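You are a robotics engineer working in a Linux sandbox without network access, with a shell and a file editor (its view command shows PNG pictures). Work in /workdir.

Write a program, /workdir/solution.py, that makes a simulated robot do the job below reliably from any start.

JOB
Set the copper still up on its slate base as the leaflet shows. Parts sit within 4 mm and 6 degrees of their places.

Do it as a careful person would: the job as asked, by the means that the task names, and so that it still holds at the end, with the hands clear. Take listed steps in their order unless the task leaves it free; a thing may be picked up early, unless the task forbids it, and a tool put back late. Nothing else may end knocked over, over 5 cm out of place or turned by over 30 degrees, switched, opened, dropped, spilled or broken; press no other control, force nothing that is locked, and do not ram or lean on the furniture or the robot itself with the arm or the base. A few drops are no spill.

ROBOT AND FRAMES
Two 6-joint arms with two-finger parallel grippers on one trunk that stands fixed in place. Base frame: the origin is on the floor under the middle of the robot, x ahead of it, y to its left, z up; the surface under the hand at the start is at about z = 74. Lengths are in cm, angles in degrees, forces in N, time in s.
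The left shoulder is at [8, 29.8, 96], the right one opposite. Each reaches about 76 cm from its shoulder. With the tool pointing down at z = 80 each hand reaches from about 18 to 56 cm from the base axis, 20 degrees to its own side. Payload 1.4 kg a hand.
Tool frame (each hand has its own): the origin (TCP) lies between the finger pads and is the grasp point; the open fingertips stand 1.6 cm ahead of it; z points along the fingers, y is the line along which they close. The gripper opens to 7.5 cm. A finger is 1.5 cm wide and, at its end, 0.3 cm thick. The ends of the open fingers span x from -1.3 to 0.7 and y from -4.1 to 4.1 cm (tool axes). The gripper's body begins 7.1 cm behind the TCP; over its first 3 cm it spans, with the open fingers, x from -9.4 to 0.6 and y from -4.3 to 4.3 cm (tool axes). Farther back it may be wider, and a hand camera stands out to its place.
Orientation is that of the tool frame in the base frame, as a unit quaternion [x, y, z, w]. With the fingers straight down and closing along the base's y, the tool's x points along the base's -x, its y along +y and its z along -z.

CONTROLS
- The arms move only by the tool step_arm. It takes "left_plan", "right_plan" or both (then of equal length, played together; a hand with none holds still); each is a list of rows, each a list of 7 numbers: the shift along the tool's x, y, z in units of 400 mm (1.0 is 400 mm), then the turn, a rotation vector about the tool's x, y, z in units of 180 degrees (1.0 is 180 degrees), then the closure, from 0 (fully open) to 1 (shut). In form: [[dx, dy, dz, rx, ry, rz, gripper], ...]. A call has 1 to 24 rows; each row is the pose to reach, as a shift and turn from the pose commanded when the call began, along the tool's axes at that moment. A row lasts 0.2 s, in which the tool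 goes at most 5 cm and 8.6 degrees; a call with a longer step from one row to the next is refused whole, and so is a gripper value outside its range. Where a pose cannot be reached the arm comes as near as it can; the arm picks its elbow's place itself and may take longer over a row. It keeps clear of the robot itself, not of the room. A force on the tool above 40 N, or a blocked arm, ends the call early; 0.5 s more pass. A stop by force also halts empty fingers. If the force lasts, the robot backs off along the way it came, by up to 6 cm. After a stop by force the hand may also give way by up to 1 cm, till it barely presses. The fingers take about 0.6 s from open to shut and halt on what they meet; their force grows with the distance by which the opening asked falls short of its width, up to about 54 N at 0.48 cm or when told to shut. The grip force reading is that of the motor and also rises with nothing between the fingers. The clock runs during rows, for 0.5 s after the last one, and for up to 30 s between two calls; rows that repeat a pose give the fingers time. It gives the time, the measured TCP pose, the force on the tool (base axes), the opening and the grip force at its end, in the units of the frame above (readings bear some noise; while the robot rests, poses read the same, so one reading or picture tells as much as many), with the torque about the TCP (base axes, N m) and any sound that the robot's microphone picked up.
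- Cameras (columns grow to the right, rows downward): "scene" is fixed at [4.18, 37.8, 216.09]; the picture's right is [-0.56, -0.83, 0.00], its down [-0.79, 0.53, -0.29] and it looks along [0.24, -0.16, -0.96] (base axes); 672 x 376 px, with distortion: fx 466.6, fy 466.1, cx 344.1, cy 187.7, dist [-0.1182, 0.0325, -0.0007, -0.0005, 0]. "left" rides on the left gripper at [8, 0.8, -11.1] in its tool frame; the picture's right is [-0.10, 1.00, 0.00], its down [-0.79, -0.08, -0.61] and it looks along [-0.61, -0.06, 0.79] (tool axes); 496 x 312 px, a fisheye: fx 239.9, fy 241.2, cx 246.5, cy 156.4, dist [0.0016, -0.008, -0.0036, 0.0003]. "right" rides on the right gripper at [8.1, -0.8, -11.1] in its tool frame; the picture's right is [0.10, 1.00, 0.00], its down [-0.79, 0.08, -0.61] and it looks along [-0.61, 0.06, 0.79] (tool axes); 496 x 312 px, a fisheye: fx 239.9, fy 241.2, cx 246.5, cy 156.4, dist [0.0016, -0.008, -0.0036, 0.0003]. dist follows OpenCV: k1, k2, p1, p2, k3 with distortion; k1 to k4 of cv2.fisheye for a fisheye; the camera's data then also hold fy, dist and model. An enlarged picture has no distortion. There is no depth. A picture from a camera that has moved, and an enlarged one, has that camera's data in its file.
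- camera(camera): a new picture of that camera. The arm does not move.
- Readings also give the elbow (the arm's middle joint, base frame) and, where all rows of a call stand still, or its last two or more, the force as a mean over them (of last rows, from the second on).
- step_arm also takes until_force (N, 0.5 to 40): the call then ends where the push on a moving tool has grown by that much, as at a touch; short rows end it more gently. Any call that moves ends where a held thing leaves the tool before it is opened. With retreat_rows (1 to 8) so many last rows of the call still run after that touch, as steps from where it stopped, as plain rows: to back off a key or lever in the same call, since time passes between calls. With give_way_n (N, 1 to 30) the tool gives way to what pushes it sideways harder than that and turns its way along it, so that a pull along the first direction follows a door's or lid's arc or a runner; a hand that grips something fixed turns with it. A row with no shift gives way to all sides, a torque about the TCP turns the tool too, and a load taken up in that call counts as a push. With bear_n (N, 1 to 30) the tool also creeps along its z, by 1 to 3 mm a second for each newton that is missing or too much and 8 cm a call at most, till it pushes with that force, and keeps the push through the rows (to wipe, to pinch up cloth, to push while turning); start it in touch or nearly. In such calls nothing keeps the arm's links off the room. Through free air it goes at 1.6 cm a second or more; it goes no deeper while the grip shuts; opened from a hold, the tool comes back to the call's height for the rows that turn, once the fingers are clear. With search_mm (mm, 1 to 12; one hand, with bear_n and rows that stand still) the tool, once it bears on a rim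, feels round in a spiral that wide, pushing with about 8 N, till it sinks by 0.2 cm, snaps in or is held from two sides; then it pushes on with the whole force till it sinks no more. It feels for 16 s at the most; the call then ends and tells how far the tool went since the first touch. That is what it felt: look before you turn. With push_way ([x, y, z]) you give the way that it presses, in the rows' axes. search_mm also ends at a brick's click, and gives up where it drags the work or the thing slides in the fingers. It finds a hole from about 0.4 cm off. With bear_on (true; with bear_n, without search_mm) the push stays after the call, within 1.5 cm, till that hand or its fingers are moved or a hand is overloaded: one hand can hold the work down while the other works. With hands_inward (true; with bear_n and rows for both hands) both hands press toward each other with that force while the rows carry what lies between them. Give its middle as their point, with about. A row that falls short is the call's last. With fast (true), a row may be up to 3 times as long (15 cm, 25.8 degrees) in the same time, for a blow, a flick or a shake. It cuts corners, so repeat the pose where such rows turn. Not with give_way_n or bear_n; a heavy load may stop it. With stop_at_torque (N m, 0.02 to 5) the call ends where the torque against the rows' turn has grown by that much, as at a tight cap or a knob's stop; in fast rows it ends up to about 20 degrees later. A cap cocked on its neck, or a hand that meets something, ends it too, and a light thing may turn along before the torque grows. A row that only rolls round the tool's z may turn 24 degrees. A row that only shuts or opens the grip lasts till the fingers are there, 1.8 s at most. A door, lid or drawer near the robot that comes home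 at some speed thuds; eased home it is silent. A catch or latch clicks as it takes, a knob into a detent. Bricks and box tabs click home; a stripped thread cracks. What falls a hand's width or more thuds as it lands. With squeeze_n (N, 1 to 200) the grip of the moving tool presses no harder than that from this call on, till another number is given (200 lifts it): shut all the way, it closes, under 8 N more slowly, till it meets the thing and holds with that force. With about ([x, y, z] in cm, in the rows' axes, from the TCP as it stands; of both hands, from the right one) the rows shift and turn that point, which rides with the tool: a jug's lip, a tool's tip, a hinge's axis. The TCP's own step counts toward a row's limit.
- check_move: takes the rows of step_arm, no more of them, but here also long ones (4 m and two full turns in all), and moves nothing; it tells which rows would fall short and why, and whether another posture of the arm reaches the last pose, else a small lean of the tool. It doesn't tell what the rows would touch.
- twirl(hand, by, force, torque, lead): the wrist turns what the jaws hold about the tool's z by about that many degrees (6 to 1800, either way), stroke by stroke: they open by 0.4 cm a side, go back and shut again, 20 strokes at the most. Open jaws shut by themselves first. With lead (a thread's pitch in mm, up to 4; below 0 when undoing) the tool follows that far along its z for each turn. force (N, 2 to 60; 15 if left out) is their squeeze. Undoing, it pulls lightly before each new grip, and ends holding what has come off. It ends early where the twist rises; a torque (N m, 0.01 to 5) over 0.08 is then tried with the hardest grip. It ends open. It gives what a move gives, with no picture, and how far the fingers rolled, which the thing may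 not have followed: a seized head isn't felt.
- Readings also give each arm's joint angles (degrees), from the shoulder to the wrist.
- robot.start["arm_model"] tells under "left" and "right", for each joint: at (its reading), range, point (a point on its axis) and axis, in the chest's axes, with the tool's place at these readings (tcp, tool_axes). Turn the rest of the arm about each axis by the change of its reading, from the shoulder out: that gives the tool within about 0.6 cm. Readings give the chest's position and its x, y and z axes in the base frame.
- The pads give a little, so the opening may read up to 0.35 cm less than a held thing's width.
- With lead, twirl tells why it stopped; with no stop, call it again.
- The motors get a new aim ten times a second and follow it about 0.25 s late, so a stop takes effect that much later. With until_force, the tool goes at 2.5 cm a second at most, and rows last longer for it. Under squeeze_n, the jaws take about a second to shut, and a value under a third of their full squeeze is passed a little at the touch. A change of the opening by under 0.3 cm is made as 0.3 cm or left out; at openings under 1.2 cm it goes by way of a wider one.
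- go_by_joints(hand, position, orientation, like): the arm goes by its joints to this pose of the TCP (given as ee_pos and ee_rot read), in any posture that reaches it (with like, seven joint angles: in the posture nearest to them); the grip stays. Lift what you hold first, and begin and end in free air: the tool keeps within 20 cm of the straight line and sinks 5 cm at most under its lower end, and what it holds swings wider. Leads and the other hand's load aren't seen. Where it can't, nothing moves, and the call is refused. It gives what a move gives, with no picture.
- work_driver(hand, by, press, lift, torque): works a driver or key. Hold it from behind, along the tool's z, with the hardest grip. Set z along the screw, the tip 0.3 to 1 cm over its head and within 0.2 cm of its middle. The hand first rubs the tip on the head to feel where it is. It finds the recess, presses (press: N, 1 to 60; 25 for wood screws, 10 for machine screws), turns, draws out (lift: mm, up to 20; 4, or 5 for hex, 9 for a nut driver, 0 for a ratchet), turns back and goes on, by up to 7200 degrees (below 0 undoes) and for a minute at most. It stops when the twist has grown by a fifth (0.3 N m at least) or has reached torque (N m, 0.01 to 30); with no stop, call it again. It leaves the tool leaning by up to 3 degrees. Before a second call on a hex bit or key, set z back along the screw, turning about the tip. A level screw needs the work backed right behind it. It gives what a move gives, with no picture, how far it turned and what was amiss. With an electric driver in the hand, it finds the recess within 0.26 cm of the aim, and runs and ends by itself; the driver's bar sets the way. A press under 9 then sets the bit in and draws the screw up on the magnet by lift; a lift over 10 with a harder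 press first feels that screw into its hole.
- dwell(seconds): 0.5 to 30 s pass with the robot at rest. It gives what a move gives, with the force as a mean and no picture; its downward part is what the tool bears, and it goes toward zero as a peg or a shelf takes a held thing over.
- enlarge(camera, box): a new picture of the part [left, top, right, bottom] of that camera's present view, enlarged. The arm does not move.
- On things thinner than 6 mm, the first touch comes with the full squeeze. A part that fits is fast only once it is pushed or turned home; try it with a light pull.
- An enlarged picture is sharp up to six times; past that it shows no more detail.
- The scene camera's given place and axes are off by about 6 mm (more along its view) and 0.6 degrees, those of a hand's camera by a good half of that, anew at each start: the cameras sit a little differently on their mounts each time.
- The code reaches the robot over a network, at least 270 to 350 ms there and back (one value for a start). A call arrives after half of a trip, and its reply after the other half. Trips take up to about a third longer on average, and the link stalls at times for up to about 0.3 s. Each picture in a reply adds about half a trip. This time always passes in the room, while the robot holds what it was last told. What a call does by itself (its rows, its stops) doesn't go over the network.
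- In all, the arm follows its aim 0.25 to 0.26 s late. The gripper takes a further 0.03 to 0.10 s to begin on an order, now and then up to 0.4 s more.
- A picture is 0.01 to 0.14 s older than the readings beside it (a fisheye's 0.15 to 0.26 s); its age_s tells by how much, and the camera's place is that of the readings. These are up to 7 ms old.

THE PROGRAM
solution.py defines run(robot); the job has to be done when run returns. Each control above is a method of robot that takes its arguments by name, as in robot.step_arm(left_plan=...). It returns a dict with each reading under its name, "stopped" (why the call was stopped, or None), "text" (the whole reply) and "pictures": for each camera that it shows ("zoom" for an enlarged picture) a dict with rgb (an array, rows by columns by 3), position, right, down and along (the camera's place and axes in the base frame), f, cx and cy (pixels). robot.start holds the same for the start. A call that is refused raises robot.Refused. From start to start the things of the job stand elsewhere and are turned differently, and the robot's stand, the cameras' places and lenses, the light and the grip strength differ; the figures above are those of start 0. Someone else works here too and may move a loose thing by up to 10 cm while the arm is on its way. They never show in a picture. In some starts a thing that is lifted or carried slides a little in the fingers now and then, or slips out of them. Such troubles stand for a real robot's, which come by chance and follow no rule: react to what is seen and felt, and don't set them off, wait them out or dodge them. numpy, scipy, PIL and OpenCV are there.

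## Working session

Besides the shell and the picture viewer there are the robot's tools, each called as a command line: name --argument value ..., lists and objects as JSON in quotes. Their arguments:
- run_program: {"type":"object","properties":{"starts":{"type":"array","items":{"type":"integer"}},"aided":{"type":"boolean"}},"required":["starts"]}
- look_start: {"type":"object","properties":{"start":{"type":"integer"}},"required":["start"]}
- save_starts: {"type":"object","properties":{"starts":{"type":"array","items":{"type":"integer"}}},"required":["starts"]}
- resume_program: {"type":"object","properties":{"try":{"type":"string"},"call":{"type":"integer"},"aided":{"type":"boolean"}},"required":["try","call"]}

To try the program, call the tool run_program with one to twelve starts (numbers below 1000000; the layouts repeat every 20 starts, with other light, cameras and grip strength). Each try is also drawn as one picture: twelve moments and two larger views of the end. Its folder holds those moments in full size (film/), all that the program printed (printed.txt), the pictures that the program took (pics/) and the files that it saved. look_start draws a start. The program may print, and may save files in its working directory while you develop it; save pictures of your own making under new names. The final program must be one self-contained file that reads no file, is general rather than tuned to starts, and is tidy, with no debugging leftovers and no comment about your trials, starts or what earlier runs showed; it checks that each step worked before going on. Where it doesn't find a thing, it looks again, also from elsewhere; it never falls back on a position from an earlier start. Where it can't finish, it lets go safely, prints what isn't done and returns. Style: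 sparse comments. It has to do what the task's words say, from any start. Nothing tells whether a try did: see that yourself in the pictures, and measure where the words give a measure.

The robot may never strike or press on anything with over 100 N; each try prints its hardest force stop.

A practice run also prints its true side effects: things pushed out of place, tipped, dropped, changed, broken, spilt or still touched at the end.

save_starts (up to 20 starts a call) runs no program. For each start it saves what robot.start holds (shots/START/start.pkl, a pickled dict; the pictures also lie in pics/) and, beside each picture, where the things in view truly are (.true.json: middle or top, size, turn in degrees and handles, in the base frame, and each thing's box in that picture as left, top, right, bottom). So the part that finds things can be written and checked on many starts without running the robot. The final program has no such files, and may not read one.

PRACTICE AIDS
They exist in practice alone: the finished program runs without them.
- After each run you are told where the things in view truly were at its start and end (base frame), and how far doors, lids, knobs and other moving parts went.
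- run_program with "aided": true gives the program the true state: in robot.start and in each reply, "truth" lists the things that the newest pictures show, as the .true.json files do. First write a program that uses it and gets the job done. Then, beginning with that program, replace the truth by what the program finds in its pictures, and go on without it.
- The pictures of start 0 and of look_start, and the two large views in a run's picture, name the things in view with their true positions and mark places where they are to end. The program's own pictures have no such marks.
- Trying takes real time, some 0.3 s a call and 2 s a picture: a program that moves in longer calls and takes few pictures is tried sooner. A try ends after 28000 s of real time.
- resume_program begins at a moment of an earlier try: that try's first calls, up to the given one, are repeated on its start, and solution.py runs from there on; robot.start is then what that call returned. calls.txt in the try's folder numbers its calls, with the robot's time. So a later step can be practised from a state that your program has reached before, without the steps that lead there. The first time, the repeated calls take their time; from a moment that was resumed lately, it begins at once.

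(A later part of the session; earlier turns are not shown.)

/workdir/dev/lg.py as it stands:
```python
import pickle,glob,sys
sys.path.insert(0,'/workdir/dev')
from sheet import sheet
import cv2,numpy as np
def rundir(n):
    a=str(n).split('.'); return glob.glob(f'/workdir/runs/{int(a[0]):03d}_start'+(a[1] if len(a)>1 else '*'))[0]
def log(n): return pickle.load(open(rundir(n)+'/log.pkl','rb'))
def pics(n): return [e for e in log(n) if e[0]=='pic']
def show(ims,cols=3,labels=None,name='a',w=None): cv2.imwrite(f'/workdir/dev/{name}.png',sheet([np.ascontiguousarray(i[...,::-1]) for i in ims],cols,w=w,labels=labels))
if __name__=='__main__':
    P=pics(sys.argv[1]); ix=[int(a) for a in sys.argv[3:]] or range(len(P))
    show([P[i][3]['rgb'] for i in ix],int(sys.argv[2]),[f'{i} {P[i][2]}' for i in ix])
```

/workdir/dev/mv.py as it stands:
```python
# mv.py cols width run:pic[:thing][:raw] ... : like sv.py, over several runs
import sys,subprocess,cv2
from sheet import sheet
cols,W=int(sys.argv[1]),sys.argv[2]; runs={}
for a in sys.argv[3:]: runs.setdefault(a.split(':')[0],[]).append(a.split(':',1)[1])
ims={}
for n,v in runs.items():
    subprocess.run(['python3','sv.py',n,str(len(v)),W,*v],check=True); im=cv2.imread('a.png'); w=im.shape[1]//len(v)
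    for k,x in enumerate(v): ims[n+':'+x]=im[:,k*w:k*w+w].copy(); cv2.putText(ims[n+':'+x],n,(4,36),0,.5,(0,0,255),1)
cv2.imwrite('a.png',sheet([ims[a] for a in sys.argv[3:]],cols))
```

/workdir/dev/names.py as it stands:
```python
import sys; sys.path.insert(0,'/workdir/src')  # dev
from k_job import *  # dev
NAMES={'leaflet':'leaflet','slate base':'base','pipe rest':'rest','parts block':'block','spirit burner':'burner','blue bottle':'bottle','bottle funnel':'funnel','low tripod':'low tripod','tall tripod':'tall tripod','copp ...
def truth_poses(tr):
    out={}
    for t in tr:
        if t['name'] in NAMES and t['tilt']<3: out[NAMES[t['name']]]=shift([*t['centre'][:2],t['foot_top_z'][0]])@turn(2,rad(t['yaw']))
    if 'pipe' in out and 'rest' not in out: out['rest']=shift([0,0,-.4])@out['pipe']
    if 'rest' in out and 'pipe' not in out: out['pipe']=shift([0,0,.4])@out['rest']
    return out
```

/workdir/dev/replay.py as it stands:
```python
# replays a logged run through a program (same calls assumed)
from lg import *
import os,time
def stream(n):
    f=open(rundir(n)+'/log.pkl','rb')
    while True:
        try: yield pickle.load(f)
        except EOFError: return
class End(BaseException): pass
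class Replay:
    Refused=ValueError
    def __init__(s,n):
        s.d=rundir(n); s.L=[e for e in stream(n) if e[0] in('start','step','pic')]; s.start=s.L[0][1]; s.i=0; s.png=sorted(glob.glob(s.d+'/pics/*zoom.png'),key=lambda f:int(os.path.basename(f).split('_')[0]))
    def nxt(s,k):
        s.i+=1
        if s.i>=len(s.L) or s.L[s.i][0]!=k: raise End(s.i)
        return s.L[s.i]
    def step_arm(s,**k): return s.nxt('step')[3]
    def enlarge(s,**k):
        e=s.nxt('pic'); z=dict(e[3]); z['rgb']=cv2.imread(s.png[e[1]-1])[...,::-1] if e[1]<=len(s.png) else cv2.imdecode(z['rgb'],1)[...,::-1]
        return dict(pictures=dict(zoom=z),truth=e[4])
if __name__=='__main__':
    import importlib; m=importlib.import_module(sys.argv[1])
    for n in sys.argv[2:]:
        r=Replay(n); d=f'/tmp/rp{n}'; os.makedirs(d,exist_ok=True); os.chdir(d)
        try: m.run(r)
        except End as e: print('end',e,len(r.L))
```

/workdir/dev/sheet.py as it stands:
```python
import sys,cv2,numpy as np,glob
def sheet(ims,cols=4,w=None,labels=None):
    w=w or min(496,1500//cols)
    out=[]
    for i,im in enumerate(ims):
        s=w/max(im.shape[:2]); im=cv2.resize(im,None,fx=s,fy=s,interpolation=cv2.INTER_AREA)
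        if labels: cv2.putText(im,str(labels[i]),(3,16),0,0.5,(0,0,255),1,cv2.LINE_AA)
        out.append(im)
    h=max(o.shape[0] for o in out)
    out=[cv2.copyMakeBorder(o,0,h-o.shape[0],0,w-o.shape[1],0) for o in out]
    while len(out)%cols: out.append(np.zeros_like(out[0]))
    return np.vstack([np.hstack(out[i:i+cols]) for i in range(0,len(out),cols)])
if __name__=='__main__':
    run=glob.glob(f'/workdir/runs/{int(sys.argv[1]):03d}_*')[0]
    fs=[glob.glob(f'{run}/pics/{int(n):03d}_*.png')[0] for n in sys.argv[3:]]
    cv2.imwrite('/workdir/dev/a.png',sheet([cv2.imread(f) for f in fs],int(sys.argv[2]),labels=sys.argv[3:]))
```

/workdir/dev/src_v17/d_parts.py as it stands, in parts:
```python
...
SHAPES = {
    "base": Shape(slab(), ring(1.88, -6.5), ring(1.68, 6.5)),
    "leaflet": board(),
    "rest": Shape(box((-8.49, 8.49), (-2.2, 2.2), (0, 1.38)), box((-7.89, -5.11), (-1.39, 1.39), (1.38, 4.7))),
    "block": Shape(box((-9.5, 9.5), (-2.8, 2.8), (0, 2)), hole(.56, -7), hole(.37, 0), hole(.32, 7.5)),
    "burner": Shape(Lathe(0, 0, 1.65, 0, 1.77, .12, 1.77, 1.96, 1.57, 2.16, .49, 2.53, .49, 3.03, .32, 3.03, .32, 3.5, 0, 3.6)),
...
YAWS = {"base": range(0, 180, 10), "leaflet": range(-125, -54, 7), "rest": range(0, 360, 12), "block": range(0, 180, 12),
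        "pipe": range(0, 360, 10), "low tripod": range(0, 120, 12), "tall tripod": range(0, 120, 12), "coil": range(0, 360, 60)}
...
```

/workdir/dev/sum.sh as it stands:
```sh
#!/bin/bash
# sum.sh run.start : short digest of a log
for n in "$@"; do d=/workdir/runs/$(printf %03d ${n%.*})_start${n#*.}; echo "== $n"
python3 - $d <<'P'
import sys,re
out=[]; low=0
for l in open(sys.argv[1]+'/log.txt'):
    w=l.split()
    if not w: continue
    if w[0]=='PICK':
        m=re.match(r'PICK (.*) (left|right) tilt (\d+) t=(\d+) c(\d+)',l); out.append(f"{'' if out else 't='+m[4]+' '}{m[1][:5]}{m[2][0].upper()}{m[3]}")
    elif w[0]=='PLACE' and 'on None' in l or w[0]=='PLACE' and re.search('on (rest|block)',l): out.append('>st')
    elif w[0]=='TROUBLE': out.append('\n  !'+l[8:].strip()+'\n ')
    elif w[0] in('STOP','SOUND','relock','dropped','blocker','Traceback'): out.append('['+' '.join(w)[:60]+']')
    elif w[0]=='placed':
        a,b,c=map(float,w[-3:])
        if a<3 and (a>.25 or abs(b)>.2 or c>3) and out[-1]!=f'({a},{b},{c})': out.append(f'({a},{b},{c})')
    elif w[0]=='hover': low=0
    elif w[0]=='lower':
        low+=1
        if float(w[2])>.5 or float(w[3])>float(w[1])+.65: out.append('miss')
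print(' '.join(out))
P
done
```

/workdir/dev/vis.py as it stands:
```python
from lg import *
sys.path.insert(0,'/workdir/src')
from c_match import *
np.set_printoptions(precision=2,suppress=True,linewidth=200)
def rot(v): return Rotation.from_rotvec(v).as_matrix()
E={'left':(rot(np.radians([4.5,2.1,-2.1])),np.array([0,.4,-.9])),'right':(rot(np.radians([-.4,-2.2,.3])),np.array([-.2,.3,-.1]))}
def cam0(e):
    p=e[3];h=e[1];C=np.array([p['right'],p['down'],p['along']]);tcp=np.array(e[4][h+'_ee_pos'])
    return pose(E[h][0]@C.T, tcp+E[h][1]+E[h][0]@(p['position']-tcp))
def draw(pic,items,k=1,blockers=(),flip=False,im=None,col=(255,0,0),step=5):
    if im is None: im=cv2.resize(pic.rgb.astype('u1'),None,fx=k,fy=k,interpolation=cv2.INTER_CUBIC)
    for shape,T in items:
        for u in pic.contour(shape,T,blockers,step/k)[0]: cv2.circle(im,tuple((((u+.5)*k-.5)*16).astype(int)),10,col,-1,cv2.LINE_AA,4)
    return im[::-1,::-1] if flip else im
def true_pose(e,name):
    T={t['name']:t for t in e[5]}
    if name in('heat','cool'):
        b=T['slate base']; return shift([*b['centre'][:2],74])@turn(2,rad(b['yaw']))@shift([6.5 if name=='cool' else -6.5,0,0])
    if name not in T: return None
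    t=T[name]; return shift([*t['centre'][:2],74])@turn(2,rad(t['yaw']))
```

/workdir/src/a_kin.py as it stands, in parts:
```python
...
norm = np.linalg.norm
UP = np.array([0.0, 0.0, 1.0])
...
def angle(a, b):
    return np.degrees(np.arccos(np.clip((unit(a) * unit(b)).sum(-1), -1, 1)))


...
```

run_program --starts '[71,57,60,54,56,44,45,59]' --aided true

```text
start 71: the program ran to its end; ended at 1097 s after 508 calls; force stops 0; side effects: none; picture: runs/018_start71/film.png
truly, at the start (base frame, cm): slate base middle [55.7, 5.8, 75.2], turned 1.0 degrees; spirit burner middle [42.0, 22.7, 75.8], turned 155.0 degrees; low tripod middle [48.0, 57.4, 76.7], turned -61.0 degrees; copper pot middle [48.1, 34.4, 77.3], turned -23.0 degrees; steam plate middle [41.0, 47.9, 75.3], turned 116.0 degrees; copper column middle [63.2, 49.5, 76.9], turned 161.0 degrees; lavender basket middle [57.8, 21.2, 76.2], turned 62.0 degrees; copper dome middle [30.7, 38.7, 76.9], turned -20.0 degrees; blue bottle middle [29.4, -29.3, 76.7], turned 38.0 degrees; bottle funnel middle [50.5, -22.2, 75.6], turned -126.0 degrees; tall tripod middle [73.0, -30.5, 78.9], turned -72.0 degrees; cooling bucket middle [60.9, -11.1, 77.5], turned 34.0 degrees; cooling coil middle [51.2, -9.6, 76.3], turned 98.0 degrees; swan-neck pipe middle [35.7, 6.6, 78.0], turned -102.0 degrees; dial thermometer middle [29.4, -8.2, 75.3], turned 143.0 degrees; parts block middle [40.9, -15.5, 75.0], turned -82.0 degrees
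truly, at the end (base frame, cm): slate base middle [55.7, 5.8, 75.2], turned 1.0 degrees; spirit burner middle [49.1, 5.7, 77.6], turned 36.0 degrees; low tripod middle [49.3, 5.6, 78.5], turned -118.0 degrees; copper pot middle [49.3, 5.5, 83.8], turned -101.0 degrees; steam plate middle [49.4, 5.5, 87.1], turned 8.0 degrees; copper column middle [49.3, 5.5, 89.2], turned 112.0 degrees; copper dome middle [49.2, 5.5, 94.2], turned -138.0 degrees; blue bottle middle [62.3, 5.8, 78.5], turned 79.0 degrees; bottle funnel middle [62.2, 5.9, 81.8], turned -135.0 degrees; tall tripod middle [62.2, 5.9, 80.7], turned 2.0 degrees; cooling bucket middle [62.1, 5.9, 88.4], turned 37.0 degrees; cooling coil middle [62.2, 5.9, 88.9], turned 95.0 degrees; swan-neck pipe middle [55.7, 5.7, 96.4], turned 2.0 degrees; dial thermometer middle [49.3, 5.4, 99.9], turned -145.0 degrees
The still is set up.
1097 69

start 57: the program ran to its end; ended at 1360 s after 638 calls; force stops 0; side effects: none; picture: runs/018_start57/film.png
truly, at the start (base frame, cm): slate base middle [50.4, 8.2, 75.2], turned 94.0 degrees; spirit burner middle [50.9, 43.5, 75.8], turned -177.0 degrees; low tripod middle [59.4, 54.7, 76.7], turned 111.0 degrees; copper pot middle [61.7, 36.6, 77.3], turned -107.0 degrees; steam plate middle [30.8, 26.4, 75.3], turned 176.0 degrees; copper column middle [35.4, 41.5, 76.9], turned 131.0 degrees; lavender basket middle [46.8, 35.2, 76.2], turned 136.0 degrees; copper dome middle [43.5, 57.7, 76.9], turned 68.0 degrees; blue bottle middle [45.5, -32.5, 76.7], turned 76.0 degrees; bottle funnel middle [37.1, -35.2, 75.6], turned -22.0 degrees; tall tripod middle [61.1, -18.8, 78.9], turned -95.0 degrees; cooling bucket middle [42.8, -24.6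, 77.5], turned 71.0 degrees; cooling coil middle [44.6, -13.4, 78.9], turned -151.0 degrees; swan-neck pipe middle [35.2, 12.9, 78.0], turned -94.0 degrees; dial thermometer middle [74.7, -1.6, 75.3], turned -14.0 degrees; parts block middle [34.0, -15.0, 75.0], turned -90.0 degrees
truly, at the end (base frame, cm): slate base middle [50.4, 8.2, 75.2], turned 94.0 degrees; spirit burner middle [50.9, 1.7, 77.6], turned 147.0 degrees; low tripod middle [50.8, 1.6, 78.5], turned 94.0 degrees; copper pot middle [50.8, 1.6, 83.8], turned -152.0 degrees; steam plate middle [50.8, 1.6, 87.1], turned -139.0 degrees; copper column middle [50.7, 1.5, 89.2], turned 6.0 degrees; lavender basket middle [50.7, 1.5, 91.1], turned 151.0 degrees; copper dome middle [50.8, 1.6, 94.2], turned -38.0 degrees; blue bottle middle [49.9, 14.6, 78.5], turned -171.0 degrees; tall tripod middle [49.9, 14.7, 80.7], turned -26.0 degrees; cooling bucket middle [49.9, 14.8, 88.4], turned 56.0 degrees; cooling coil middle [49.9, 14.7, 88.9], turned -133.0 degrees; swan-neck pipe middle [50.4, 8.2, 96.4], turned 94.0 degrees; dial thermometer middle [50.9, 1.7, 99.9], turned -1.0 degrees
The still is set up.
1360 83

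start 60: the program ran to its end; ended at 1085 s after 531 calls; force stops 0; side effects: none; picture: runs/018_start60/film.png
truly, at the start (base frame, cm): slate base middle [53.5, 6.7, 75.2], turned 143.0 degrees; spirit burner middle [33.3, 41.5, 75.8], turned -35.0 degrees; low tripod middle [45.6, 34.0, 76.7], turned 91.0 degrees; copper pot middle [48.3, 55.9, 77.3], turned -78.0 degrees; steam plate middle [64.3, 28.6, 75.3], turned -153.0 degrees; copper column middle [36.1, 52.7, 76.9], turned 178.0 degrees; lavender basket middle [54.5, 29.1, 76.2], turned 83.0 degrees; copper dome middle [35.8, 30.5, 76.9], turned 87.0 degrees; blue bottle middle [54.1, -13.7, 76.7], turned 143.0 degrees; bottle funnel middle [44.2, -22.4, 75.6], turned 10.0 degrees; tall tripod middle [32.8, -39.9, 78.9], turned 75.0 degrees; cooling bucket middle [51.6, -27.7, 77.5], turned 74.0 degrees; cooling coil middle [29.8, -10.6, 78.9], turned 115.0 degrees; swan-neck pipe middle [34.3, 10.6, 78.0], turned -97.0 degrees; dial thermometer middle [52.3, -38.7, 75.3], turned -81.0 degrees; parts block middle [34.0, -25.0, 75.0], turned -90.0 degrees
truly, at the end (base frame, cm): slate base middle [53.5, 6.7, 75.2], turned 143.0 degrees; spirit burner middle [58.6, 2.8, 77.6], turned -121.0 degrees; low tripod middle [58.7, 2.7, 78.5], turned 22.0 degrees; copper pot middle [58.8, 2.7, 83.8], turned -155.0 degrees; steam plate middle [58.8, 2.8, 87.1], turned -139.0 degrees; copper column middle [58.9, 2.7, 89.2], turned -159.0 degrees; copper dome middle [58.8, 2.7, 94.2], turned 119.0 degrees; blue bottle middle [48.3, 10.6, 78.5], turned -153.0 degrees; bottle funnel middle [48.3, 10.6, 81.8], turned 74.0 degrees; tall tripod middle [48.3, 10.7, 80.7], turned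 144.0 degrees; cooling bucket middle [48.3, 10.7, 88.4], turned 148.0 degrees; cooling coil middle [48.4, 10.7, 88.9], turned 176.0 degrees; swan-neck pipe middle [53.6, 6.7, 96.4], turned 143.0 degrees; dial thermometer middle [58.7, 2.7, 99.9], turned -69.0 degrees; parts block middle [34.0, -25.0, 75.0], turned -90.0 degrees
The still is set up.
1085 64

start 54: the program ran to its end; ended at 1038 s after 468 calls; force stops 0; side effects: still plate on the floor; picture: runs/018_start54/film.png
truly, at the start (base frame, cm): slate base middle [64.2, -1.7, 75.2], turned 86.0 degrees; spirit burner middle [52.8, 57.1, 75.8], turned 37.0 degrees; low tripod middle [46.6, 28.2, 76.7], turned 72.0 degrees; copper pot middle [61.9, 54.0, 77.3], turned 179.0 degrees; steam plate middle [37.9, 49.1, 75.3], turned 79.0 degrees; copper column middle [36.3, 34.4, 76.9], turned 171.0 degrees; lavender basket middle [49.3, 5.8, 76.2], turned -106.0 degrees; copper dome middle [54.5, 38.3, 76.9], turned -35.0 degrees; blue bottle middle [77.0, -23.9, 76.7], turned 51.0 degrees; bottle funnel middle [58.7, -29.1, 75.6], turned -165.0 degrees; tall tripod middle [47.9, -12.5, 78.9], turned 102.0 degrees; cooling bucket middle [34.3, -41.3, 77.5], turned 28.0 degrees; cooling coil middle [48.4, -30.8, 78.9], turned -94.0 degrees; swan-neck pipe middle [41.3, 8.7, 78.0], turned -96.0 degrees; dial thermometer middle [56.3, -20.1, 75.3], turned -1.0 degrees; parts block middle [39.0, -25.0, 75.0], turned -90.0 degrees
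truly, at the end (base frame, cm): slate base middle [64.2, -1.7, 75.2], turned 86.0 degrees; spirit burner middle [63.7, -8.1, 77.6], turned 3.0 degrees; low tripod middle [63.7, -8.1, 78.5], turned 87.0 degrees; copper pot middle [63.8, -8.0, 83.8], turned 155.0 degrees; steam plate middle [24.1, 1.1, 4.9], turned -77.0 degrees; copper column middle [36.3, 34.4, 76.9], turned 171.0 degrees; lavender basket middle [49.3, 5.8, 76.2], turned -106.0 degrees; copper dome middle [54.5, 38.3, 76.9], turned -35.0 degrees; blue bottle middle [64.7, 4.8, 78.5], turned 86.0 degrees; bottle funnel middle [64.7, 4.9, 81.8], turned 151.0 degrees; tall tripod middle [64.6, 4.9, 80.7], turned 86.0 degrees; cooling bucket middle [64.6, 4.9, 88.4], turned 24.0 degrees; cooling coil middle [48.4, -30.8, 78.9], turned -94.0 degrees; swan-neck pipe middle [41.3, 8.7, 78.0], turned -96.0 degrees; dial thermometer middle [56.3, -20.1, 75.3], turned -1.0 degrees; parts block middle [39.0, -25.0, 75.0], turned -90.0 degrees
Stopped: not found: steam plate
Not in place: steam plate, coil, column, basket, dome, pipe, thermometer
1038 98

start 56: the program ran to its end; ended at 1337 s after 641 calls; force stops 0; side effects: none; picture: runs/018_start56/film.png
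truly, at the start (base frame, cm): slate base middle [58.7, 2.7, 75.2], turned -91.0 degrees; spirit burner middle [47.0, 34.8, 75.8], turned -72.0 degrees; low tripod middle [60.2, 43.8, 76.7], turned -141.0 degrees; copper pot middle [62.5, 27.2, 77.3], turned -145.0 degrees; steam plate middle [38.1, 44.7, 75.3], turned -44.0 degrees; copper column middle [33.8, 29.9, 76.9], turned -97.0 degrees; lavender basket middle [51.1, 27.2, 76.2], turned -164.0 degrees; copper dome middle [50.9, 45.6, 76.9], turned 5.0 degrees; blue bottle middle [45.8, -31.1, 76.7], turned -53.0 degrees; bottle funnel middle [38.7, 1.7, 75.6], turned -99.0 degrees; tall tripod middle [74.5, -12.6, 78.9], turned -16.0 degrees; cooling bucket middle [57.6, -40.6, 77.5], turned -51.0 degrees; cooling coil middle [48.2, -16.9, 78.9], turned 122.0 degrees; swan-neck pipe middle [38.7, 15.9, 78.0], turned -56.0 degrees; dial thermometer middle [57.9, -25.5, 75.3], turned 101.0 degrees; pipe rest middle [38.7, 15.9, 76.3], turned -56.0 degrees
truly, at the end (base frame, cm): slate base middle [58.7, 2.7, 75.2], turned -91.0 degrees; spirit burner middle [58.8, 9.3, 77.6], turned -44.0 degrees; low tripod middle [58.8, 9.2, 78.5], turned 151.0 degrees; copper pot middle [58.8, 9.2, 83.8], turned -163.0 degrees; steam plate middle [58.8, 9.2, 87.1], turned -42.0 degrees; copper column middle [58.8, 9.1, 89.2], turned -55.0 degrees; lavender basket middle [58.8, 9.0, 91.1], turned -156.0 degrees; copper dome middle [58.8, 9.1, 94.2], turned -63.0 degrees; blue bottle middle [58.7, -3.8, 78.5], turned -25.0 degrees; bottle funnel middle [58.8, -3.8, 81.8], turned -79.0 degrees; tall tripod middle [58.6, -3.8, 80.7], turned 29.0 degrees; cooling bucket middle [58.7, -3.8, 88.4], turned 7.0 degrees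; cooling coil middle [58.6, -3.8, 88.9], turned -78.0 degrees; swan-neck pipe middle [58.8, 2.7, 96.4], turned -91.0 degrees; dial thermometer middle [58.9, 9.2, 99.9], turned -129.0 degrees; parts block middle [39.0, -25.0, 75.0], turned -90.0 degrees
The still is set up.
1337 71

start 44: the program ran to its end; ended at 1268 s after 643 calls; force stops 0; side effects: none; picture: runs/018_start44/film.png
truly, at the start (base frame, cm): slate base middle [59.5, 15.3, 75.2], turned -7.0 degrees; spirit burner middle [31.9, 17.3, 75.8], turned -142.0 degrees; low tripod middle [63.7, 44.5, 76.7], turned -28.0 degrees; copper pot middle [37.5, 32.3, 77.3], turned -142.0 degrees; steam plate middle [38.8, 43.9, 75.3], turned 11.0 degrees; copper column middle [40.4, 56.0, 76.9], turned -102.0 degrees; lavender basket middle [48.7, 27.8, 76.2], turned -84.0 degrees; copper dome middle [67.3, 61.4, 76.9], turned 101.0 degrees; blue bottle middle [60.2, 2.0, 76.7], turned 96.0 degrees; bottle funnel middle [48.4, 1.5, 75.6], turned -105.0 degrees; tall tripod middle [73.0, -30.7, 78.9], turned -118.0 degrees; cooling bucket middle [48.0, -22.2, 77.5], turned -125.0 degrees; cooling coil middle [33.5, -5.3, 78.9], turned -1.0 degrees; swan-neck pipe middle [39.5, 15.9, 78.0], turned -96.0 degrees; dial thermometer middle [47.3, -36.8, 75.3], turned -42.0 degrees; pipe rest middle [39.5, 15.9, 76.3], turned -96.0 degrees
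truly, at the end (base frame, cm): slate base middle [59.5, 15.3, 75.2], turned -7.0 degrees; spirit burner middle [53.2, 16.1, 77.6], turned 120.0 degrees; low tripod middle [53.0, 16.2, 78.5], turned -8.0 degrees; copper pot middle [52.9, 16.2, 83.8], turned 131.0 degrees; steam plate middle [52.9, 16.2, 87.1], turned -56.0 degrees; copper column middle [52.9, 16.3, 89.2], turned 162.0 degrees; lavender basket middle [53.0, 16.2, 91.1], turned -40.0 degrees; copper dome middle [53.0, 16.4, 94.2], turned 72.0 degrees; blue bottle middle [65.9, 14.4, 78.5], turned 89.0 degrees; bottle funnel middle [65.9, 14.3, 81.8], turned -114.0 degrees; tall tripod middle [65.9, 14.4, 80.7], turned -127.0 degrees; cooling bucket middle [65.9, 14.4, 88.4], turned 155.0 degrees; cooling coil middle [65.8, 14.4, 88.9], turned 66.0 degrees; swan-neck pipe middle [59.4, 15.4, 96.4], turned -9.0 degrees; dial thermometer middle [53.0, 16.3, 99.9], turned 24.0 degrees
The still is set up.
1268 71

start 45: the program ran to its end; ended at 1075 s after 534 calls; force stops 0; side effects: none; picture: runs/018_start45/film.png
truly, at the start (base frame, cm): slate base middle [63.7, 7.9, 75.2], turned -100.0 degrees; spirit burner middle [66.1, 29.7, 75.8], turned -2.0 degrees; low tripod middle [54.3, 54.6, 76.7], turned 114.0 degrees; copper pot middle [40.2, 41.4, 77.3], turned -22.0 degrees; steam plate middle [53.5, 28.6, 75.3], turned 29.0 degrees; copper column middle [39.9, 15.8, 76.9], turned 49.0 degrees; lavender basket middle [50.1, 15.9, 76.2], turned -38.0 degrees; copper dome middle [67.5, 39.8, 76.9], turned -40.0 degrees; blue bottle middle [62.3, -29.1, 76.7], turned 15.0 degrees; bottle funnel middle [34.4, 6.0, 75.6], turned -153.0 degrees; tall tripod middle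 [55.2, -35.0, 78.9], turned -12.0 degrees; cooling bucket middle [56.6, -44.7, 77.5], turned -43.0 degrees; cooling coil middle [46.3, -31.9, 78.9], turned -103.0 degrees; swan-neck pipe middle [44.3, -2.5, 78.0], turned -77.0 degrees; dial thermometer middle [45.2, -23.5, 75.3], turned 169.0 degrees; parts block middle [39.0, -25.0, 75.0], turned -90.0 degrees
truly, at the end (base frame, cm): slate base middle [63.7, 7.9, 75.2], turned -100.0 degrees; spirit burner middle [64.9, 14.3, 77.6], turned -13.0 degrees; low tripod middle [64.7, 14.3, 78.5], turned 21.0 degrees; copper pot middle [64.8, 14.3, 83.8], turned -114.0 degrees; steam plate middle [64.8, 14.2, 87.1], turned 0.0 degrees; copper column middle [64.9, 14.3, 89.2], turned -3.0 degrees; lavender basket middle [64.9, 14.3, 91.1], turned 12.0 degrees; copper dome middle [64.9, 14.2, 94.2], turned -61.0 degrees; blue bottle middle [62.7, 1.5, 78.5], turned 105.0 degrees; bottle funnel middle [62.7, 1.4, 81.8], turned -144.0 degrees; tall tripod middle [62.6, 1.5, 80.7], turned 21.0 degrees; cooling bucket middle [62.5, 1.5, 88.4], turned -24.0 degrees; cooling coil middle [62.5, 1.4, 88.9], turned -118.0 degrees; swan-neck pipe middle [63.7, 7.9, 96.4], turned -101.0 degrees; dial thermometer middle [65.0, 14.2, 99.9], turned -172.0 degrees; parts block middle [39.0, -25.0, 75.0], turned -90.0 degrees
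The still is set up.
1075 59

start 59: the program ran to its end; ended at 1749 s after 930 calls; force stops 0; side effects: none; picture: runs/018_start59/film.png
truly, at the start (base frame, cm): slate base middle [60.3, 2.7, 75.2], turned -70.0 degrees; spirit burner middle [54.4, 38.9, 75.8], turned -139.0 degrees; low tripod middle [45.0, 29.2, 76.7], turned 112.0 degrees; copper pot middle [58.8, 25.2, 77.3], turned 68.0 degrees; steam plate middle [33.8, 9.5, 75.3], turned 172.0 degrees; copper column middle [36.5, 42.6, 76.9], turned 17.0 degrees; lavender basket middle [41.5, 9.4, 76.2], turned 149.0 degrees; copper dome middle [56.3, 51.8, 76.9], turned 139.0 degrees; blue bottle middle [55.0, -15.9, 76.7], turned 174.0 degrees; bottle funnel middle [45.6, -5.4, 75.6], turned -118.0 degrees; tall tripod middle [60.9, -24.6, 78.9], turned -125.0 degrees; cooling bucket middle [74.7, -16.5, 77.5], turned 99.0 degrees; cooling coil middle [43.1, -45.9, 78.9], turned -18.0 degrees; swan-neck pipe middle [36.6, -4.3, 78.0], turned -76.0 degrees; dial thermometer middle [51.6, -33.9, 75.3], turned 25.0 degrees; parts block middle [39.0, -25.0, 75.0], turned -90.0 degrees
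truly, at the end (base frame, cm): slate base middle [60.3, 2.7, 75.2], turned -70.0 degrees; spirit burner middle [58.0, 8.8, 77.6], turned -169.0 degrees; low tripod middle [57.9, 8.8, 78.5], turned 51.0 degrees; copper pot middle [58.0, 8.8, 83.8], turned 59.0 degrees; steam plate middle [58.0, 8.9, 87.1], turned -127.0 degrees; copper column middle [58.0, 8.8, 89.2], turned 36.0 degrees; lavender basket middle [58.1, 8.8, 91.1], turned -160.0 degrees; copper dome middle [58.0, 8.8, 94.2], turned 99.0 degrees; blue bottle middle [62.6, -3.5, 78.5], turned -167.0 degrees; bottle funnel middle [62.6, -3.5, 81.8], turned 170.0 degrees; tall tripod middle [62.6, -3.5, 80.7], turned -70.0 degrees; cooling bucket middle [62.6, -3.5, 88.4], turned 116.0 degrees; cooling coil middle [62.7, -3.5, 88.9], turned 73.0 degrees; swan-neck pipe middle [55.8, 31.9, 74.9], turned 4.0 degrees; dial thermometer middle [51.6, -33.9, 75.3], turned 25.0 degrees; parts block middle [39.0, -25.0, 75.0], turned -90.0 degrees
Stopped: the pipe would not be seated
Not in place: pipe, thermometer
1749 135
```

```bash
cd /workdir/runs; ../dev/sum.sh 18.71 18.57 18.60 18.54 18.56 18.44 18.45 18.59 | cut -c1-260
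```

```text
== 18.71
t=100 burneL35 bottlL45 funneR55 low tL35 tall R65 potL35 buckeR60 steamL35 coilR100 columL40 baskeL35 domeL35 pipeL57 thermL40
== 18.57
t=122 burneL35 bottlR45 
  !the bottle is not where it was t=203 c80
  bottlR45 miss funneR45 low tL35 tall R55 potL35 buckeR50 steamL35 coilL35 columL35 baskeL35 domeL40 pipeL33 thermR68 thermR75
== 18.60
t=84 burneL35 bottlR35 funneR35 low tL35 tall R45 potL35 buckeR45 steamL45 miss coilL35 columL45 baskeL50 domeL50 pipeR60 thermR55
== 18.54
t=72 burneL55 bottlR65 funneR55 low tL65 tall L55 potL65 buckeR60 steamL35 
  !the steam plate is not where it was t=602 c287
  steamL35 >st [SOUND heard: thud] 
  !the steam plate is not where it was t=682 c326
 
== 18.56
t=88 burneL35 bottlR35 funneR35 low tL35 tall R65 potL35 buckeR45 steamL35 coilR50 [STOP call 329: stopped in row 6 (right hand): the held thing] 
  !stopped in row 6 (right hand): the held thing left the tool; the commanded pose is now the measured one t=698 c329
  [dropped coil] coilR55 columL40 baskeL45 domeL45 pipeR76 thermR50 >st thermL50
== 18.44
t=82 burneL35 bottlL45 funneL45 low tL35 tall R80 potL35 buckeL55 [STOP call 256: stopped in row 10 (left hand): the held thing] [SOUND heard: thud] 
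  !stopped in row 10 (left hand): the held thing left the tool; the commanded pose is now the measured one t=517 c256
  [dropped bucket] buckeR85 steamL35 coilL60 columL35 baskeL35 domeL60 pipeL47 miss thermR35 
  !the thermometer is not where it was t=1066 c541
  thermR15 >st 
  !the thermometer is not where it was t=1154 c587
  thermL35 
  !the thermometer is not where it was t=1191 c602
  thermL35
== 18.45
t=71 burneL40 bottlR50 funneR50 low tL45 tall R55 potL45 buckeR55 steamL50 coilR60 columL50 baskeL55 domeL55 pipeL53 thermL55
== 18.59
t=119 burneL35 bottlR40 funneR45 low tL35 tall R50 potL35 buckeR60 steamL40 coilR60 columL45 baskeL45 domeL50 pipeL61 miss miss miss miss 
  !the pipe would not go in t=1068 c528
  miss miss miss miss 
  !the pipe would not go in t=1154 c582
  miss miss miss miss 
  !the pipe would not go in t=1240 c634
  miss miss miss miss 
  !the pipe would not go in t=1317 c679
  miss miss miss miss 
  !the pipe would not go in t=1394 c724
  miss miss miss miss 
  !the pipe would not go in t=1477 c775
  miss miss miss miss 
  !the pipe would not go in t=1546 c816
  miss miss miss miss 
  !the pipe would not go in t=1631 c869
  miss miss miss miss 
  !the pipe would not go in t=1701 c910
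  >st
```

```bash
cd /workdir/runs; awk '/PICK steam/{f=1} f' 018_start54/log.txt | cut -c1-110 | head -52; awk '/PICK pipe/{f=1} f' 018_start59/log.txt | sed -E 's/ (pot|basket|steam|tall t|low tr|bottle|funnel|base|burner) ?:[0-9()]+//g' | cut -c1-110 | head -48
```

```text
PICK steam plate left tilt 35 t=584 c281 cpu 46
   p113 c286 steam :8 column:91
   p114 c287 steam :8 column:92
TROUBLE the steam plate is not where it was t=602 c287
   p115 c294 column:58 dome:67
     sighted steam plate 0 1.03 0.00 1.00 0 42.18 44.14 75.40
   p115 c294
     plan steam plate 12.64
PICK steam plate left tilt 35 t=618 c294 cpu 48
   p116 c297 steam :71
   p117 c299 steam :73
   p118 c301 steam :83
     appr -0.69 -0.24 -0.48
   p119 c303 steam :83
     appr -0.56 -0.21 -0.38
   p120 c305 steam :83
     appr -0.60 -0.20 -0.32
   p121 c307 steam :84
     appr -0.35 -0.14 -0.24
     closed 1.17 1.30
   p122 c311 steam :65
PLACE steam plate left on None t=651 c311
   p123 c315 steam :68
   p124 c317 steam :65
     hover 1.00 0.17 0.74 0.15
   p125 c319 steam :66
     hover 0.55 0.14 0.46 0.03
   p126 c321 steam :65
     lower 0.10 0.05 0.10 0.17
  SOUND heard: thud
   p127 c325 steam :7
   p128 c326 steam :7
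TROUBLE the steam plate is not where it was t=682 c326
   p129 c328 steam :13 rest:79
   p130 c330 steam :12 rest:90
   p131 c332 steam :9 rest:88
   p132 c336 rest:75 pipe:74 block:69 basket:54
   p132 c336
   p133 c338 rest:73 pipe:70 basket:62 block:82
   p133 c338
   p134 c340 column:56 rest:78
   p134 c340
   p135 c342 dome:64
   p135 c342
   p136 c344 tall t:49 bottle:52 basket:55 bucket:70 rest:53 pipe:73 dome:82 low tr:56 base:87
   p136 c344
   p137 c346 block:74 rest:92 pipe:78
   p137 c346
   p138 c349 column:59
   p138 c349
   p139 c351 rest:73 pipe:67 column:56 basket:74
   p139 c351
PICK pipe left tilt 61 t=924 c438 cpu 69
   p174 c441 pipe:62 rest:79 block:70
   p175 c443 pipe:67 rest:81 block:79
   p176 c445 pipe:73 rest:71 block:87
     appr 0.35 0.07 0.33
   p177 c447 pipe:73 rest:72 block:75
     appr -0.03 0.08 -0.22
   p178 c449 pipe:75 rest:71 block:80
     appr 0.03 -0.08 0.24
   p179 c451 pipe:72 rest:71 block:74
     appr -0.03 0.06 -0.14
     closed 1.09 1.20
   p180 c455 pipe:73 rest:90 block:83
PLACE pipe left on dome t=956 c455
   p181 c460 pipe:56(45) coil:49 bucket:63 dome:66
   p182 c461 pipe:70 coil:51 bucket:74 dome:58 column:63
   p183 c463 pipe:62 coil:49 bucket:61 dome:73
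   p184 c464 pipe:64 coil:52 bucket:72 dome:56 column:62
     hover 2.00 0.20 1.41 1.32
   p185 c466 pipe:64 coil:47 bucket:61 dome:72
   p186 c467 pipe:65 coil:52 bucket:74 dome:56 column:61
     hover 2.00 0.19 1.40 1.07
   p187 c469 pipe:65 coil:61(52) bucket:53 dome:71
   p188 c470 pipe:65 coil:15 bucket:68 dome:59 column:63
     hover 2.00 1.71 2.48 2.79
   p189 c472 pipe:64 coil:26 bucket:61 dome:72
   p190 c473 pipe:63 coil:14 bucket:71 dome:56 column:58
     hover 2.00 0.21 1.60 0.43
   p191 c475 pipe:64 coil:24 bucket:61 dome:73
   p192 c476 pipe:64 coil:15 bucket:72 dome:57 column:63
     hover 2.00 0.05 1.85 0.35
   p193 c478 pipe:66 coil:28 bucket:61 dome:75
   p194 c479 pipe:66 coil:14 bucket:70 dome:58 column:59
     hover 1.55 0.08 1.67 0.08
   p195 c481 pipe:69 dome:82 bucket:65 coil:24
   p196 c482 pipe:63 dome:58 bucket:72 column:61 coil:14
     lower 0.45 0.44 1.26 1.48
   p197 c485 pipe:66 coil:34 bucket:62 dome:73
   p198 c486 pipe:62 coil:14 bucket:73 dome:60 column:63
     hover 1.55 0.16 1.24 0.30
   p199 c488 pipe:64 coil:58(42) bucket:62 dome:71
   p200 c489 pipe:64 coil:10 bucket:74 dome:60 column:59
     hover 1.55 0.59 1.33 0.32
   p201 c491 pipe:68 coil:74(43) bucket:61 dome:71
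   p202 c492 pipe:63 bucket:72 coil:6 dome:59 column:61
     hover 1.55 4.02 1.68 2.35
   p203 c494 pipe:72 coil:18 bucket:62 dome:67
   p204 c495 pipe:70 coil:3 bucket:66 dome:58 column:62
```

```bash
cd /workdir/dev; rm -f a.png; python3 mv.py 4 380 18.54:126 18.54:127 18.59:185 18.59:186 18.59:187 18.59:188 18.59:195 18.59:196; awk '/PICK thermo/{f=1} f' ../runs/018_start44/log.txt | sed -E 's/ (pot|basket|steam|tall t|low tr|bottle|funnel|base|burner|column|bucket) ?:[0-9()]+//g; s/ +/ /g; s/ c[0-9]+//' | tr '\n' ';' | sed 's/PICK/\nPICK/g'
```

```text
PICK thermometer right tilt 35 t=1045 cpu 64; p219 thermo:80 block:95; p220 thermo:83; p221 thermo:10; p222 thermo:12;TROUBLE the thermometer is not where it was t=1066; p223 block:87; sighted thermometer 1 0.75 0.00 1.00 0 47.68 -34.14 75.29; p223; p224 block:93; sighted thermometer 1 0.91 0.00 1.00 1 48.11 -35.62 75.08; p224; plan thermometer 19.30;
PICK thermometer right tilt 15 t=1089 cpu 65; p225 thermo:71; p226 thermo:66; p227 thermo:82; appr -0.29 -0.01 -0.03; p228 thermo:84; appr -0.21 0.04 -0.15; p229 thermo:83; appr -0.05 -0.01 -0.09; closed 3.06 3.20; p230 thermo:86;PLACE thermometer right on rest t=1119; p231 thermo:86 rest:46; p232 thermo:88 rest:45; hover 2.39 0.40 2.03 0.63; p233 thermo:89 rest:52; hover 2.39 0.35 2.19 0.22; p234 thermo:91 rest:45; hover 2.39 0.20 2.43 0.52; p235 thermo:92 rest:44; hover 1.94 0.05 1.71 0.06; p236 thermo:86 rest:43; lower 0.84 0.15 0.48 0.46; p237 thermo:85 rest:43; lower 0.10 0.14 -0.19 0.39; p238 thermo:30 rest:37; p239 thermo:35 rest:41;TROUBLE the thermometer is not where it was t=1154; p240 thermo:57(7) rest:48 block:67; placed thermometer 15.63 -23.56 4.17; plan thermometer 4.22;
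PICK thermometer left tilt 35 t=1168 cpu 67; p241 thermo:85(62) rest:45 block:86; p242 thermo:85 rest:48; p243 thermo:75 rest:49; appr -0.11 0.14 0.03; closed 4.36 3.20;TROUBLE the thermometer is not where it was t=1191; p244 thermo:89 rest:12 block:78; placed thermometer 15.48 -24.47 0.20; plan thermometer 6.16;
PICK thermometer left tilt 35 t=1194 cpu 68; p245 thermo:87 rest:12 block:81; p246 thermo:80 rest:17 block:90; appr -0.11 0.29 0.04; p247 thermo:78 rest:15 block:87; appr -0.13 0.22 0.09; p248 thermo:77 rest:13 block:86; appr 0.14 0.05 0.11; closed 3.07 3.20; p249 thermo:85 rest:9;PLACE thermometer left on pipe t=1218; p250 thermo:81 pipe:76 dome:74 coil:38; p251 thermo:82 pipe:66 dome:73 coil:47; hover 2.40 0.15 1.91 0.64; p252 thermo:81 pipe:70 dome:74 coil:46; hover 2.40 0.14 2.43 0.31; p253 thermo:82 pipe:67 dome:74 coil:52; hover 1.95 0.14 1.86 0.14; p254 thermo:83 pipe:69 dome:73 coil:46; hover 1.95 0.32 1.84 0.23; p255 thermo:82 pipe:70 dome:73 coil:53; hover 1.95 0.29 2.04 0.12; p256 thermo:82 pipe:68 dome:73 coil:51; hover 1.95 0.21 2.08 0.07; p257 thermo:80 pipe:69 dome:74 coil:47; hover 1.95 0.11 2.16 0.06; p258 thermo:76 pipe:68 dome:72 coil:48; lower 0.85 0.06 0.77 0.17; p259 thermo:77 pipe:66 dome:77 coil:57; lower 0.10 0.05 0.04 0.16; p260 thermo:89 pipe:77 dome:72 coil:50; placed thermometer 0.04 -0.02 0.23; placed thermometer 0.04 -0.02 0.23;
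```

View /workdir/dev/a.png

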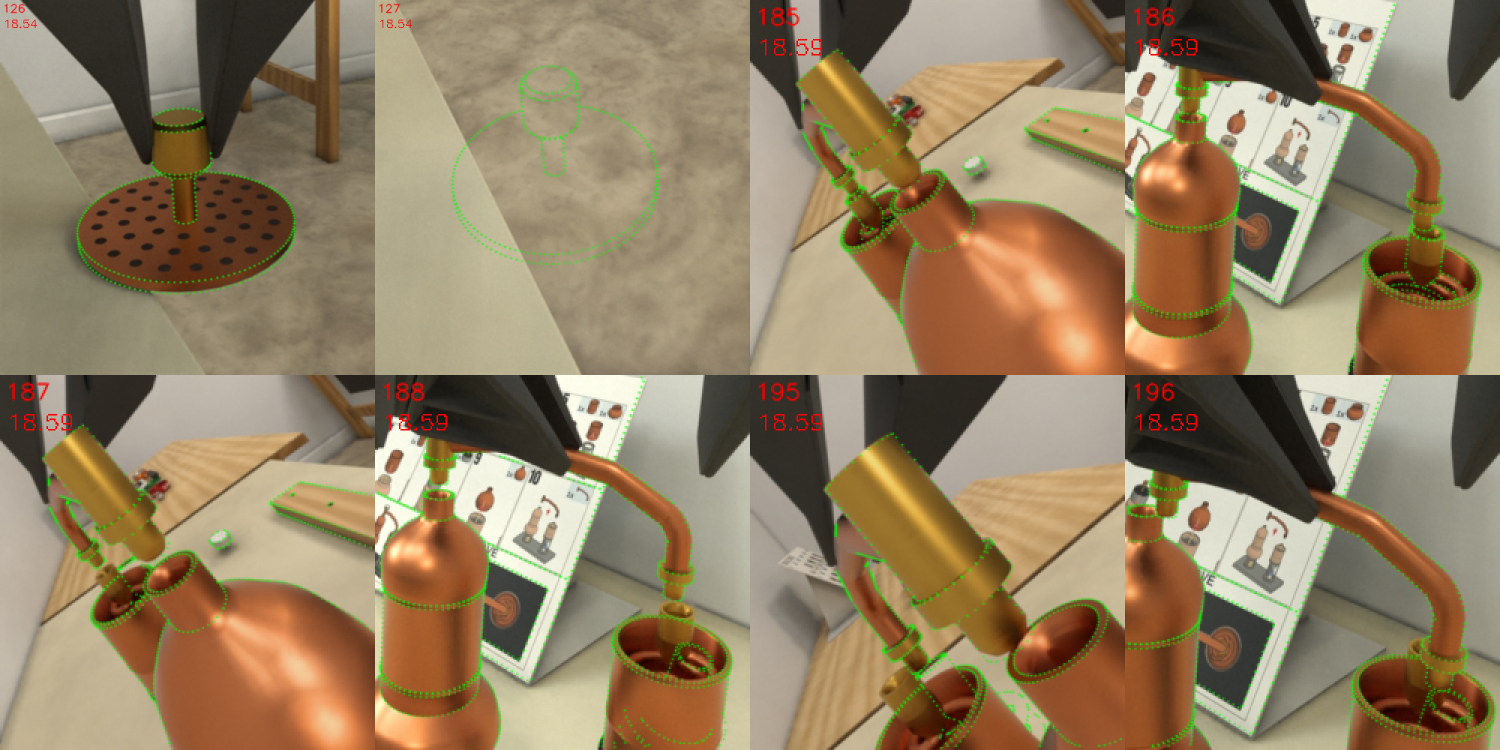

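```bash
cd /workdir/dev; rm -f a.png; python3 sv.py 18.44 4 380 231 237 238 240 241 243 244 248; grep -E "rest:" ../runs/018_start44/log.txt | sed -E 's/^ +(p[0-9]+).*(rest:[0-9()]+).*/\1 \2/' | tr '\n' ' ' | cut -c1-900; grep "sighted rest" ../runs/018_start44/log.txt
```

```text
p10 rest:49 p11 rest:58 p13 rest:71 p14 rest:54 p15 rest:53 p16 rest:84 p193 rest:32 p194 rest:45 p195 rest:45 p196 rest:50 p231 rest:46 p232 rest:45 p233 rest:52 p234 rest:45 p235 rest:44 p236 rest:43 p237 rest:43 p238 rest:37 p239 rest:41 p240 rest:48 p241 rest:45 p242 rest:48 p243 rest:49 p244 rest:12 p245 rest:12 p246 rest:17 p247 rest:15 p248 rest:13 p249 rest:9 
     sighted rest 0 0.66 0.00 0.99 1 39.64 15.78 76.35
     sighted rest 0 0.89 0.00 0.49 0 39.63 15.75 76.31
```

View /workdir/dev/a.png

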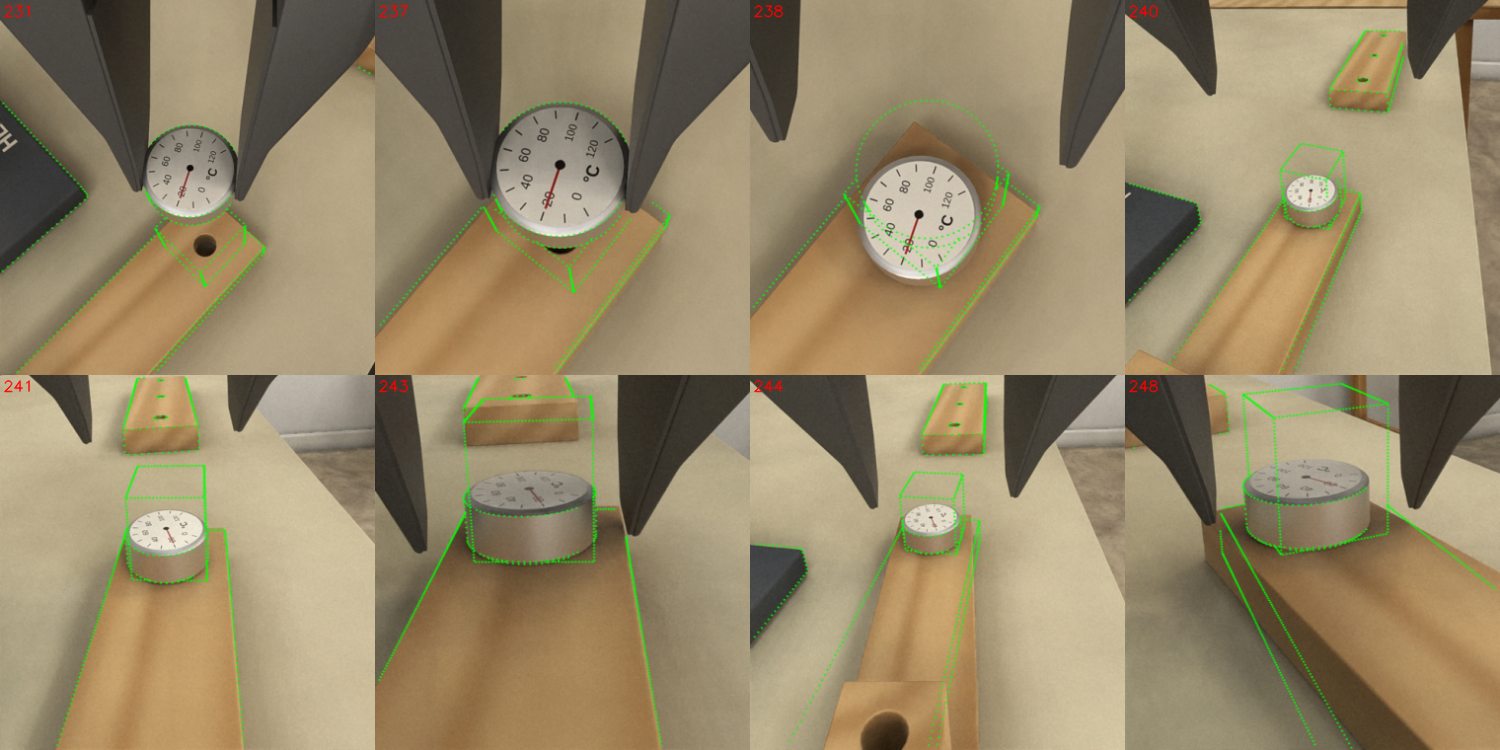

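```bash
cd /workdir/dev; cat > flips.py <<'E'
from replay import *
from names import *
for n in sys.argv[1:]:
    TR={}; last=None
    for e in stream(n):
        if e[0]=='start' and e[1].get('truth'): TR.update(truth_poses(e[1]['truth']))
        if e[0]=='pic' and e[4]: TR={**truth_poses(e[4]),**TR}
        if e[0]=='state': last=e[2]
        if e[0]=='op' and e[1]=='pass_to': break
    out=[]
    for m in SHAPES:
        if m not in last['things']: out.append(m+'?')
        elif m in TR:
            T=last['things'][m]; d=norm((T-TR[m])[:3,3]); a=angle(T[:3,0],TR[m][:3,0])
            if 'tripod' in m: a=abs((a+60)%120-60)
            if d>1 or (m in YAWS and m!='coil' and a>5) or angle(T[:3,2],UP)>5: out.append(f'{m} {d:.1f} {a:.0f}')
    print(n,*out,sep=' | ')
E
python3 flips.py 17.40 17.46 17.48 17.51 17.52 17.55 18.71 18.57 18.60 18.54 18.56 18.44 18.45 18.59
```

```text
17.40 | base 1.1 1 | leaflet? | burner 1.4 36 | low tripod 1.5 2 | pot 1.8 78 | steam plate 1.6 153 | column 1.6 178 | basket 1.4 49 | dome 1.2 69 | thermometer 4.0 13
17.46 | base 1.2 0 | leaflet 1.1 1 | block 1.3 1 | bottle 1.4 170 | funnel 1.4 74 | tall tripod 1.4 1 | bucket 1.3 37 | coil 1.3 4
17.48 | base 1.4 1 | bottle 1.0 171 | low tripod 1.1 1 | tall tripod 1.0 2 | pot 1.1 8 | bucket 1.3 47 | steam plate 1.5 46 | coil 1.3 95 | column 1.4 25 | basket 1.6 107 | dome 1.4 126
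17.51
17.52 | tall tripod 2.0 1
17.55 | leaflet?
18.71
18.57 | rest 0.3 179
18.60 | burner 1.1 35 | low tripod 1.1 2 | pot 1.3 78 | steam plate 1.3 153 | column 1.3 178 | basket 1.1 83
18.54 | base 1.2 1 | leaflet 2.0 1 | rest 1.0 1 | burner 1.7 37 | bottle 1.2 51 | low tripod 1.3 2 | pot 1.7 179 | steam plate 1.5 79 | column 1.4 171 | basket 1.1 106 | dome 1.5 35 | pipe 1.0 1
18.56
18.44 | rest 0.6 180 | tall tripod 1.2 1 | thermometer 1.0 42
18.45 | leaflet 1.1 1 | low tripod 1.2 1 | dome 1.0 40
18.59 | base 1.3 1 | leaflet 1.9 1 | burner 1.6 139 | bottle 1.1 174 | low tripod 1.5 1 | tall tripod 1.2 1 | pot 1.5 68 | bucket 1.5 99 | column 1.5 17 | basket 1.1 149 | dome 1.9 139 | thermometer 1.0 25
```

```bash
cd /workdir/dev; python3 - <<'E'
from replay import *
from names import *
np.set_printoptions(precision=1,suppress=True,linewidth=200)
for n in ['17.51','18.56','18.44']:
    hist=[]
    for e in stream(n):
        if e[0]=='step':
            h='left' if 'left_plan' in e[2] else 'right'; r=e[3]; hist.append((e[1],len(e[2][h+'_plan']),r['t'],np.array(r[h+'_ee_pos']),r[h+'_width'],r[h+'_grasp_force']))
            if r['stopped']: k=len(hist)
    print(n); [print('  ',*x) for x in hist[k-4:k+1]]
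E
grep -A8 "dropped" ../runs/018_start56/log.txt ../runs/018_start44/log.txt | grep sighted | cut -c1-150
```

```text
17.51
   81 2 226.1 [ 29.6 -28.9  80.5] 2.66 0.0
   82 2 227.8 [ 29.6 -29.   80.6] 1.67 21.7
   83 12 231.1 [ 29.7 -28.9  83. ] 1.67 21.9
   85 17 234.8 [ 40.4 -22.9  86.7] 0.0 9.6
   86 2 236.0 [ 40.4 -22.9  86.7] 0.0 10.2
18.56
   325 2 688.8 [ 47.6 -16.3  83.9] 2.45 0.1
   326 2 690.6 [ 47.6 -16.3  83.9] 1.69 23.3
   327 13 694.3 [ 47.  -16.4  86.4] 1.69 23.2
   329 15 697.9 [ 49.5 -16.5  96.1] 0.0 31.0
   330 2 699.3 [ 49.5 -16.5  96.1] 0.0 31.0
18.44
   252 2 508.1 [ 47.8 -21.6  80.4] 6.4 0.0
   253 2 509.7 [ 47.8 -21.7  80.5] 5.62 21.4
   254 12 513.0 [ 47.2 -20.9  81.8] 5.62 21.8
   256 15 517.2 [53.2 -8.9 91.9] 3.26 0.0
   257 2 518.4 [53.2 -8.9 91.9] 0.33 0.2
../runs/018_start56/log.txt-     sighted coil 1 0.77 0.00 1.00 0 46.80 -22.28 76.35
../runs/018_start56/log.txt-     sighted coil 1 0.93 0.00 1.00 1 46.62 -22.56 76.55
../runs/018_start44/log.txt-     sighted bucket 1 1.01 0.00 1.00 0 57.18 -25.17 77.05
../runs/018_start44/log.txt-     sighted bucket 1 1.04 0.00 1.00 1 57.15 -25.18 76.94
```

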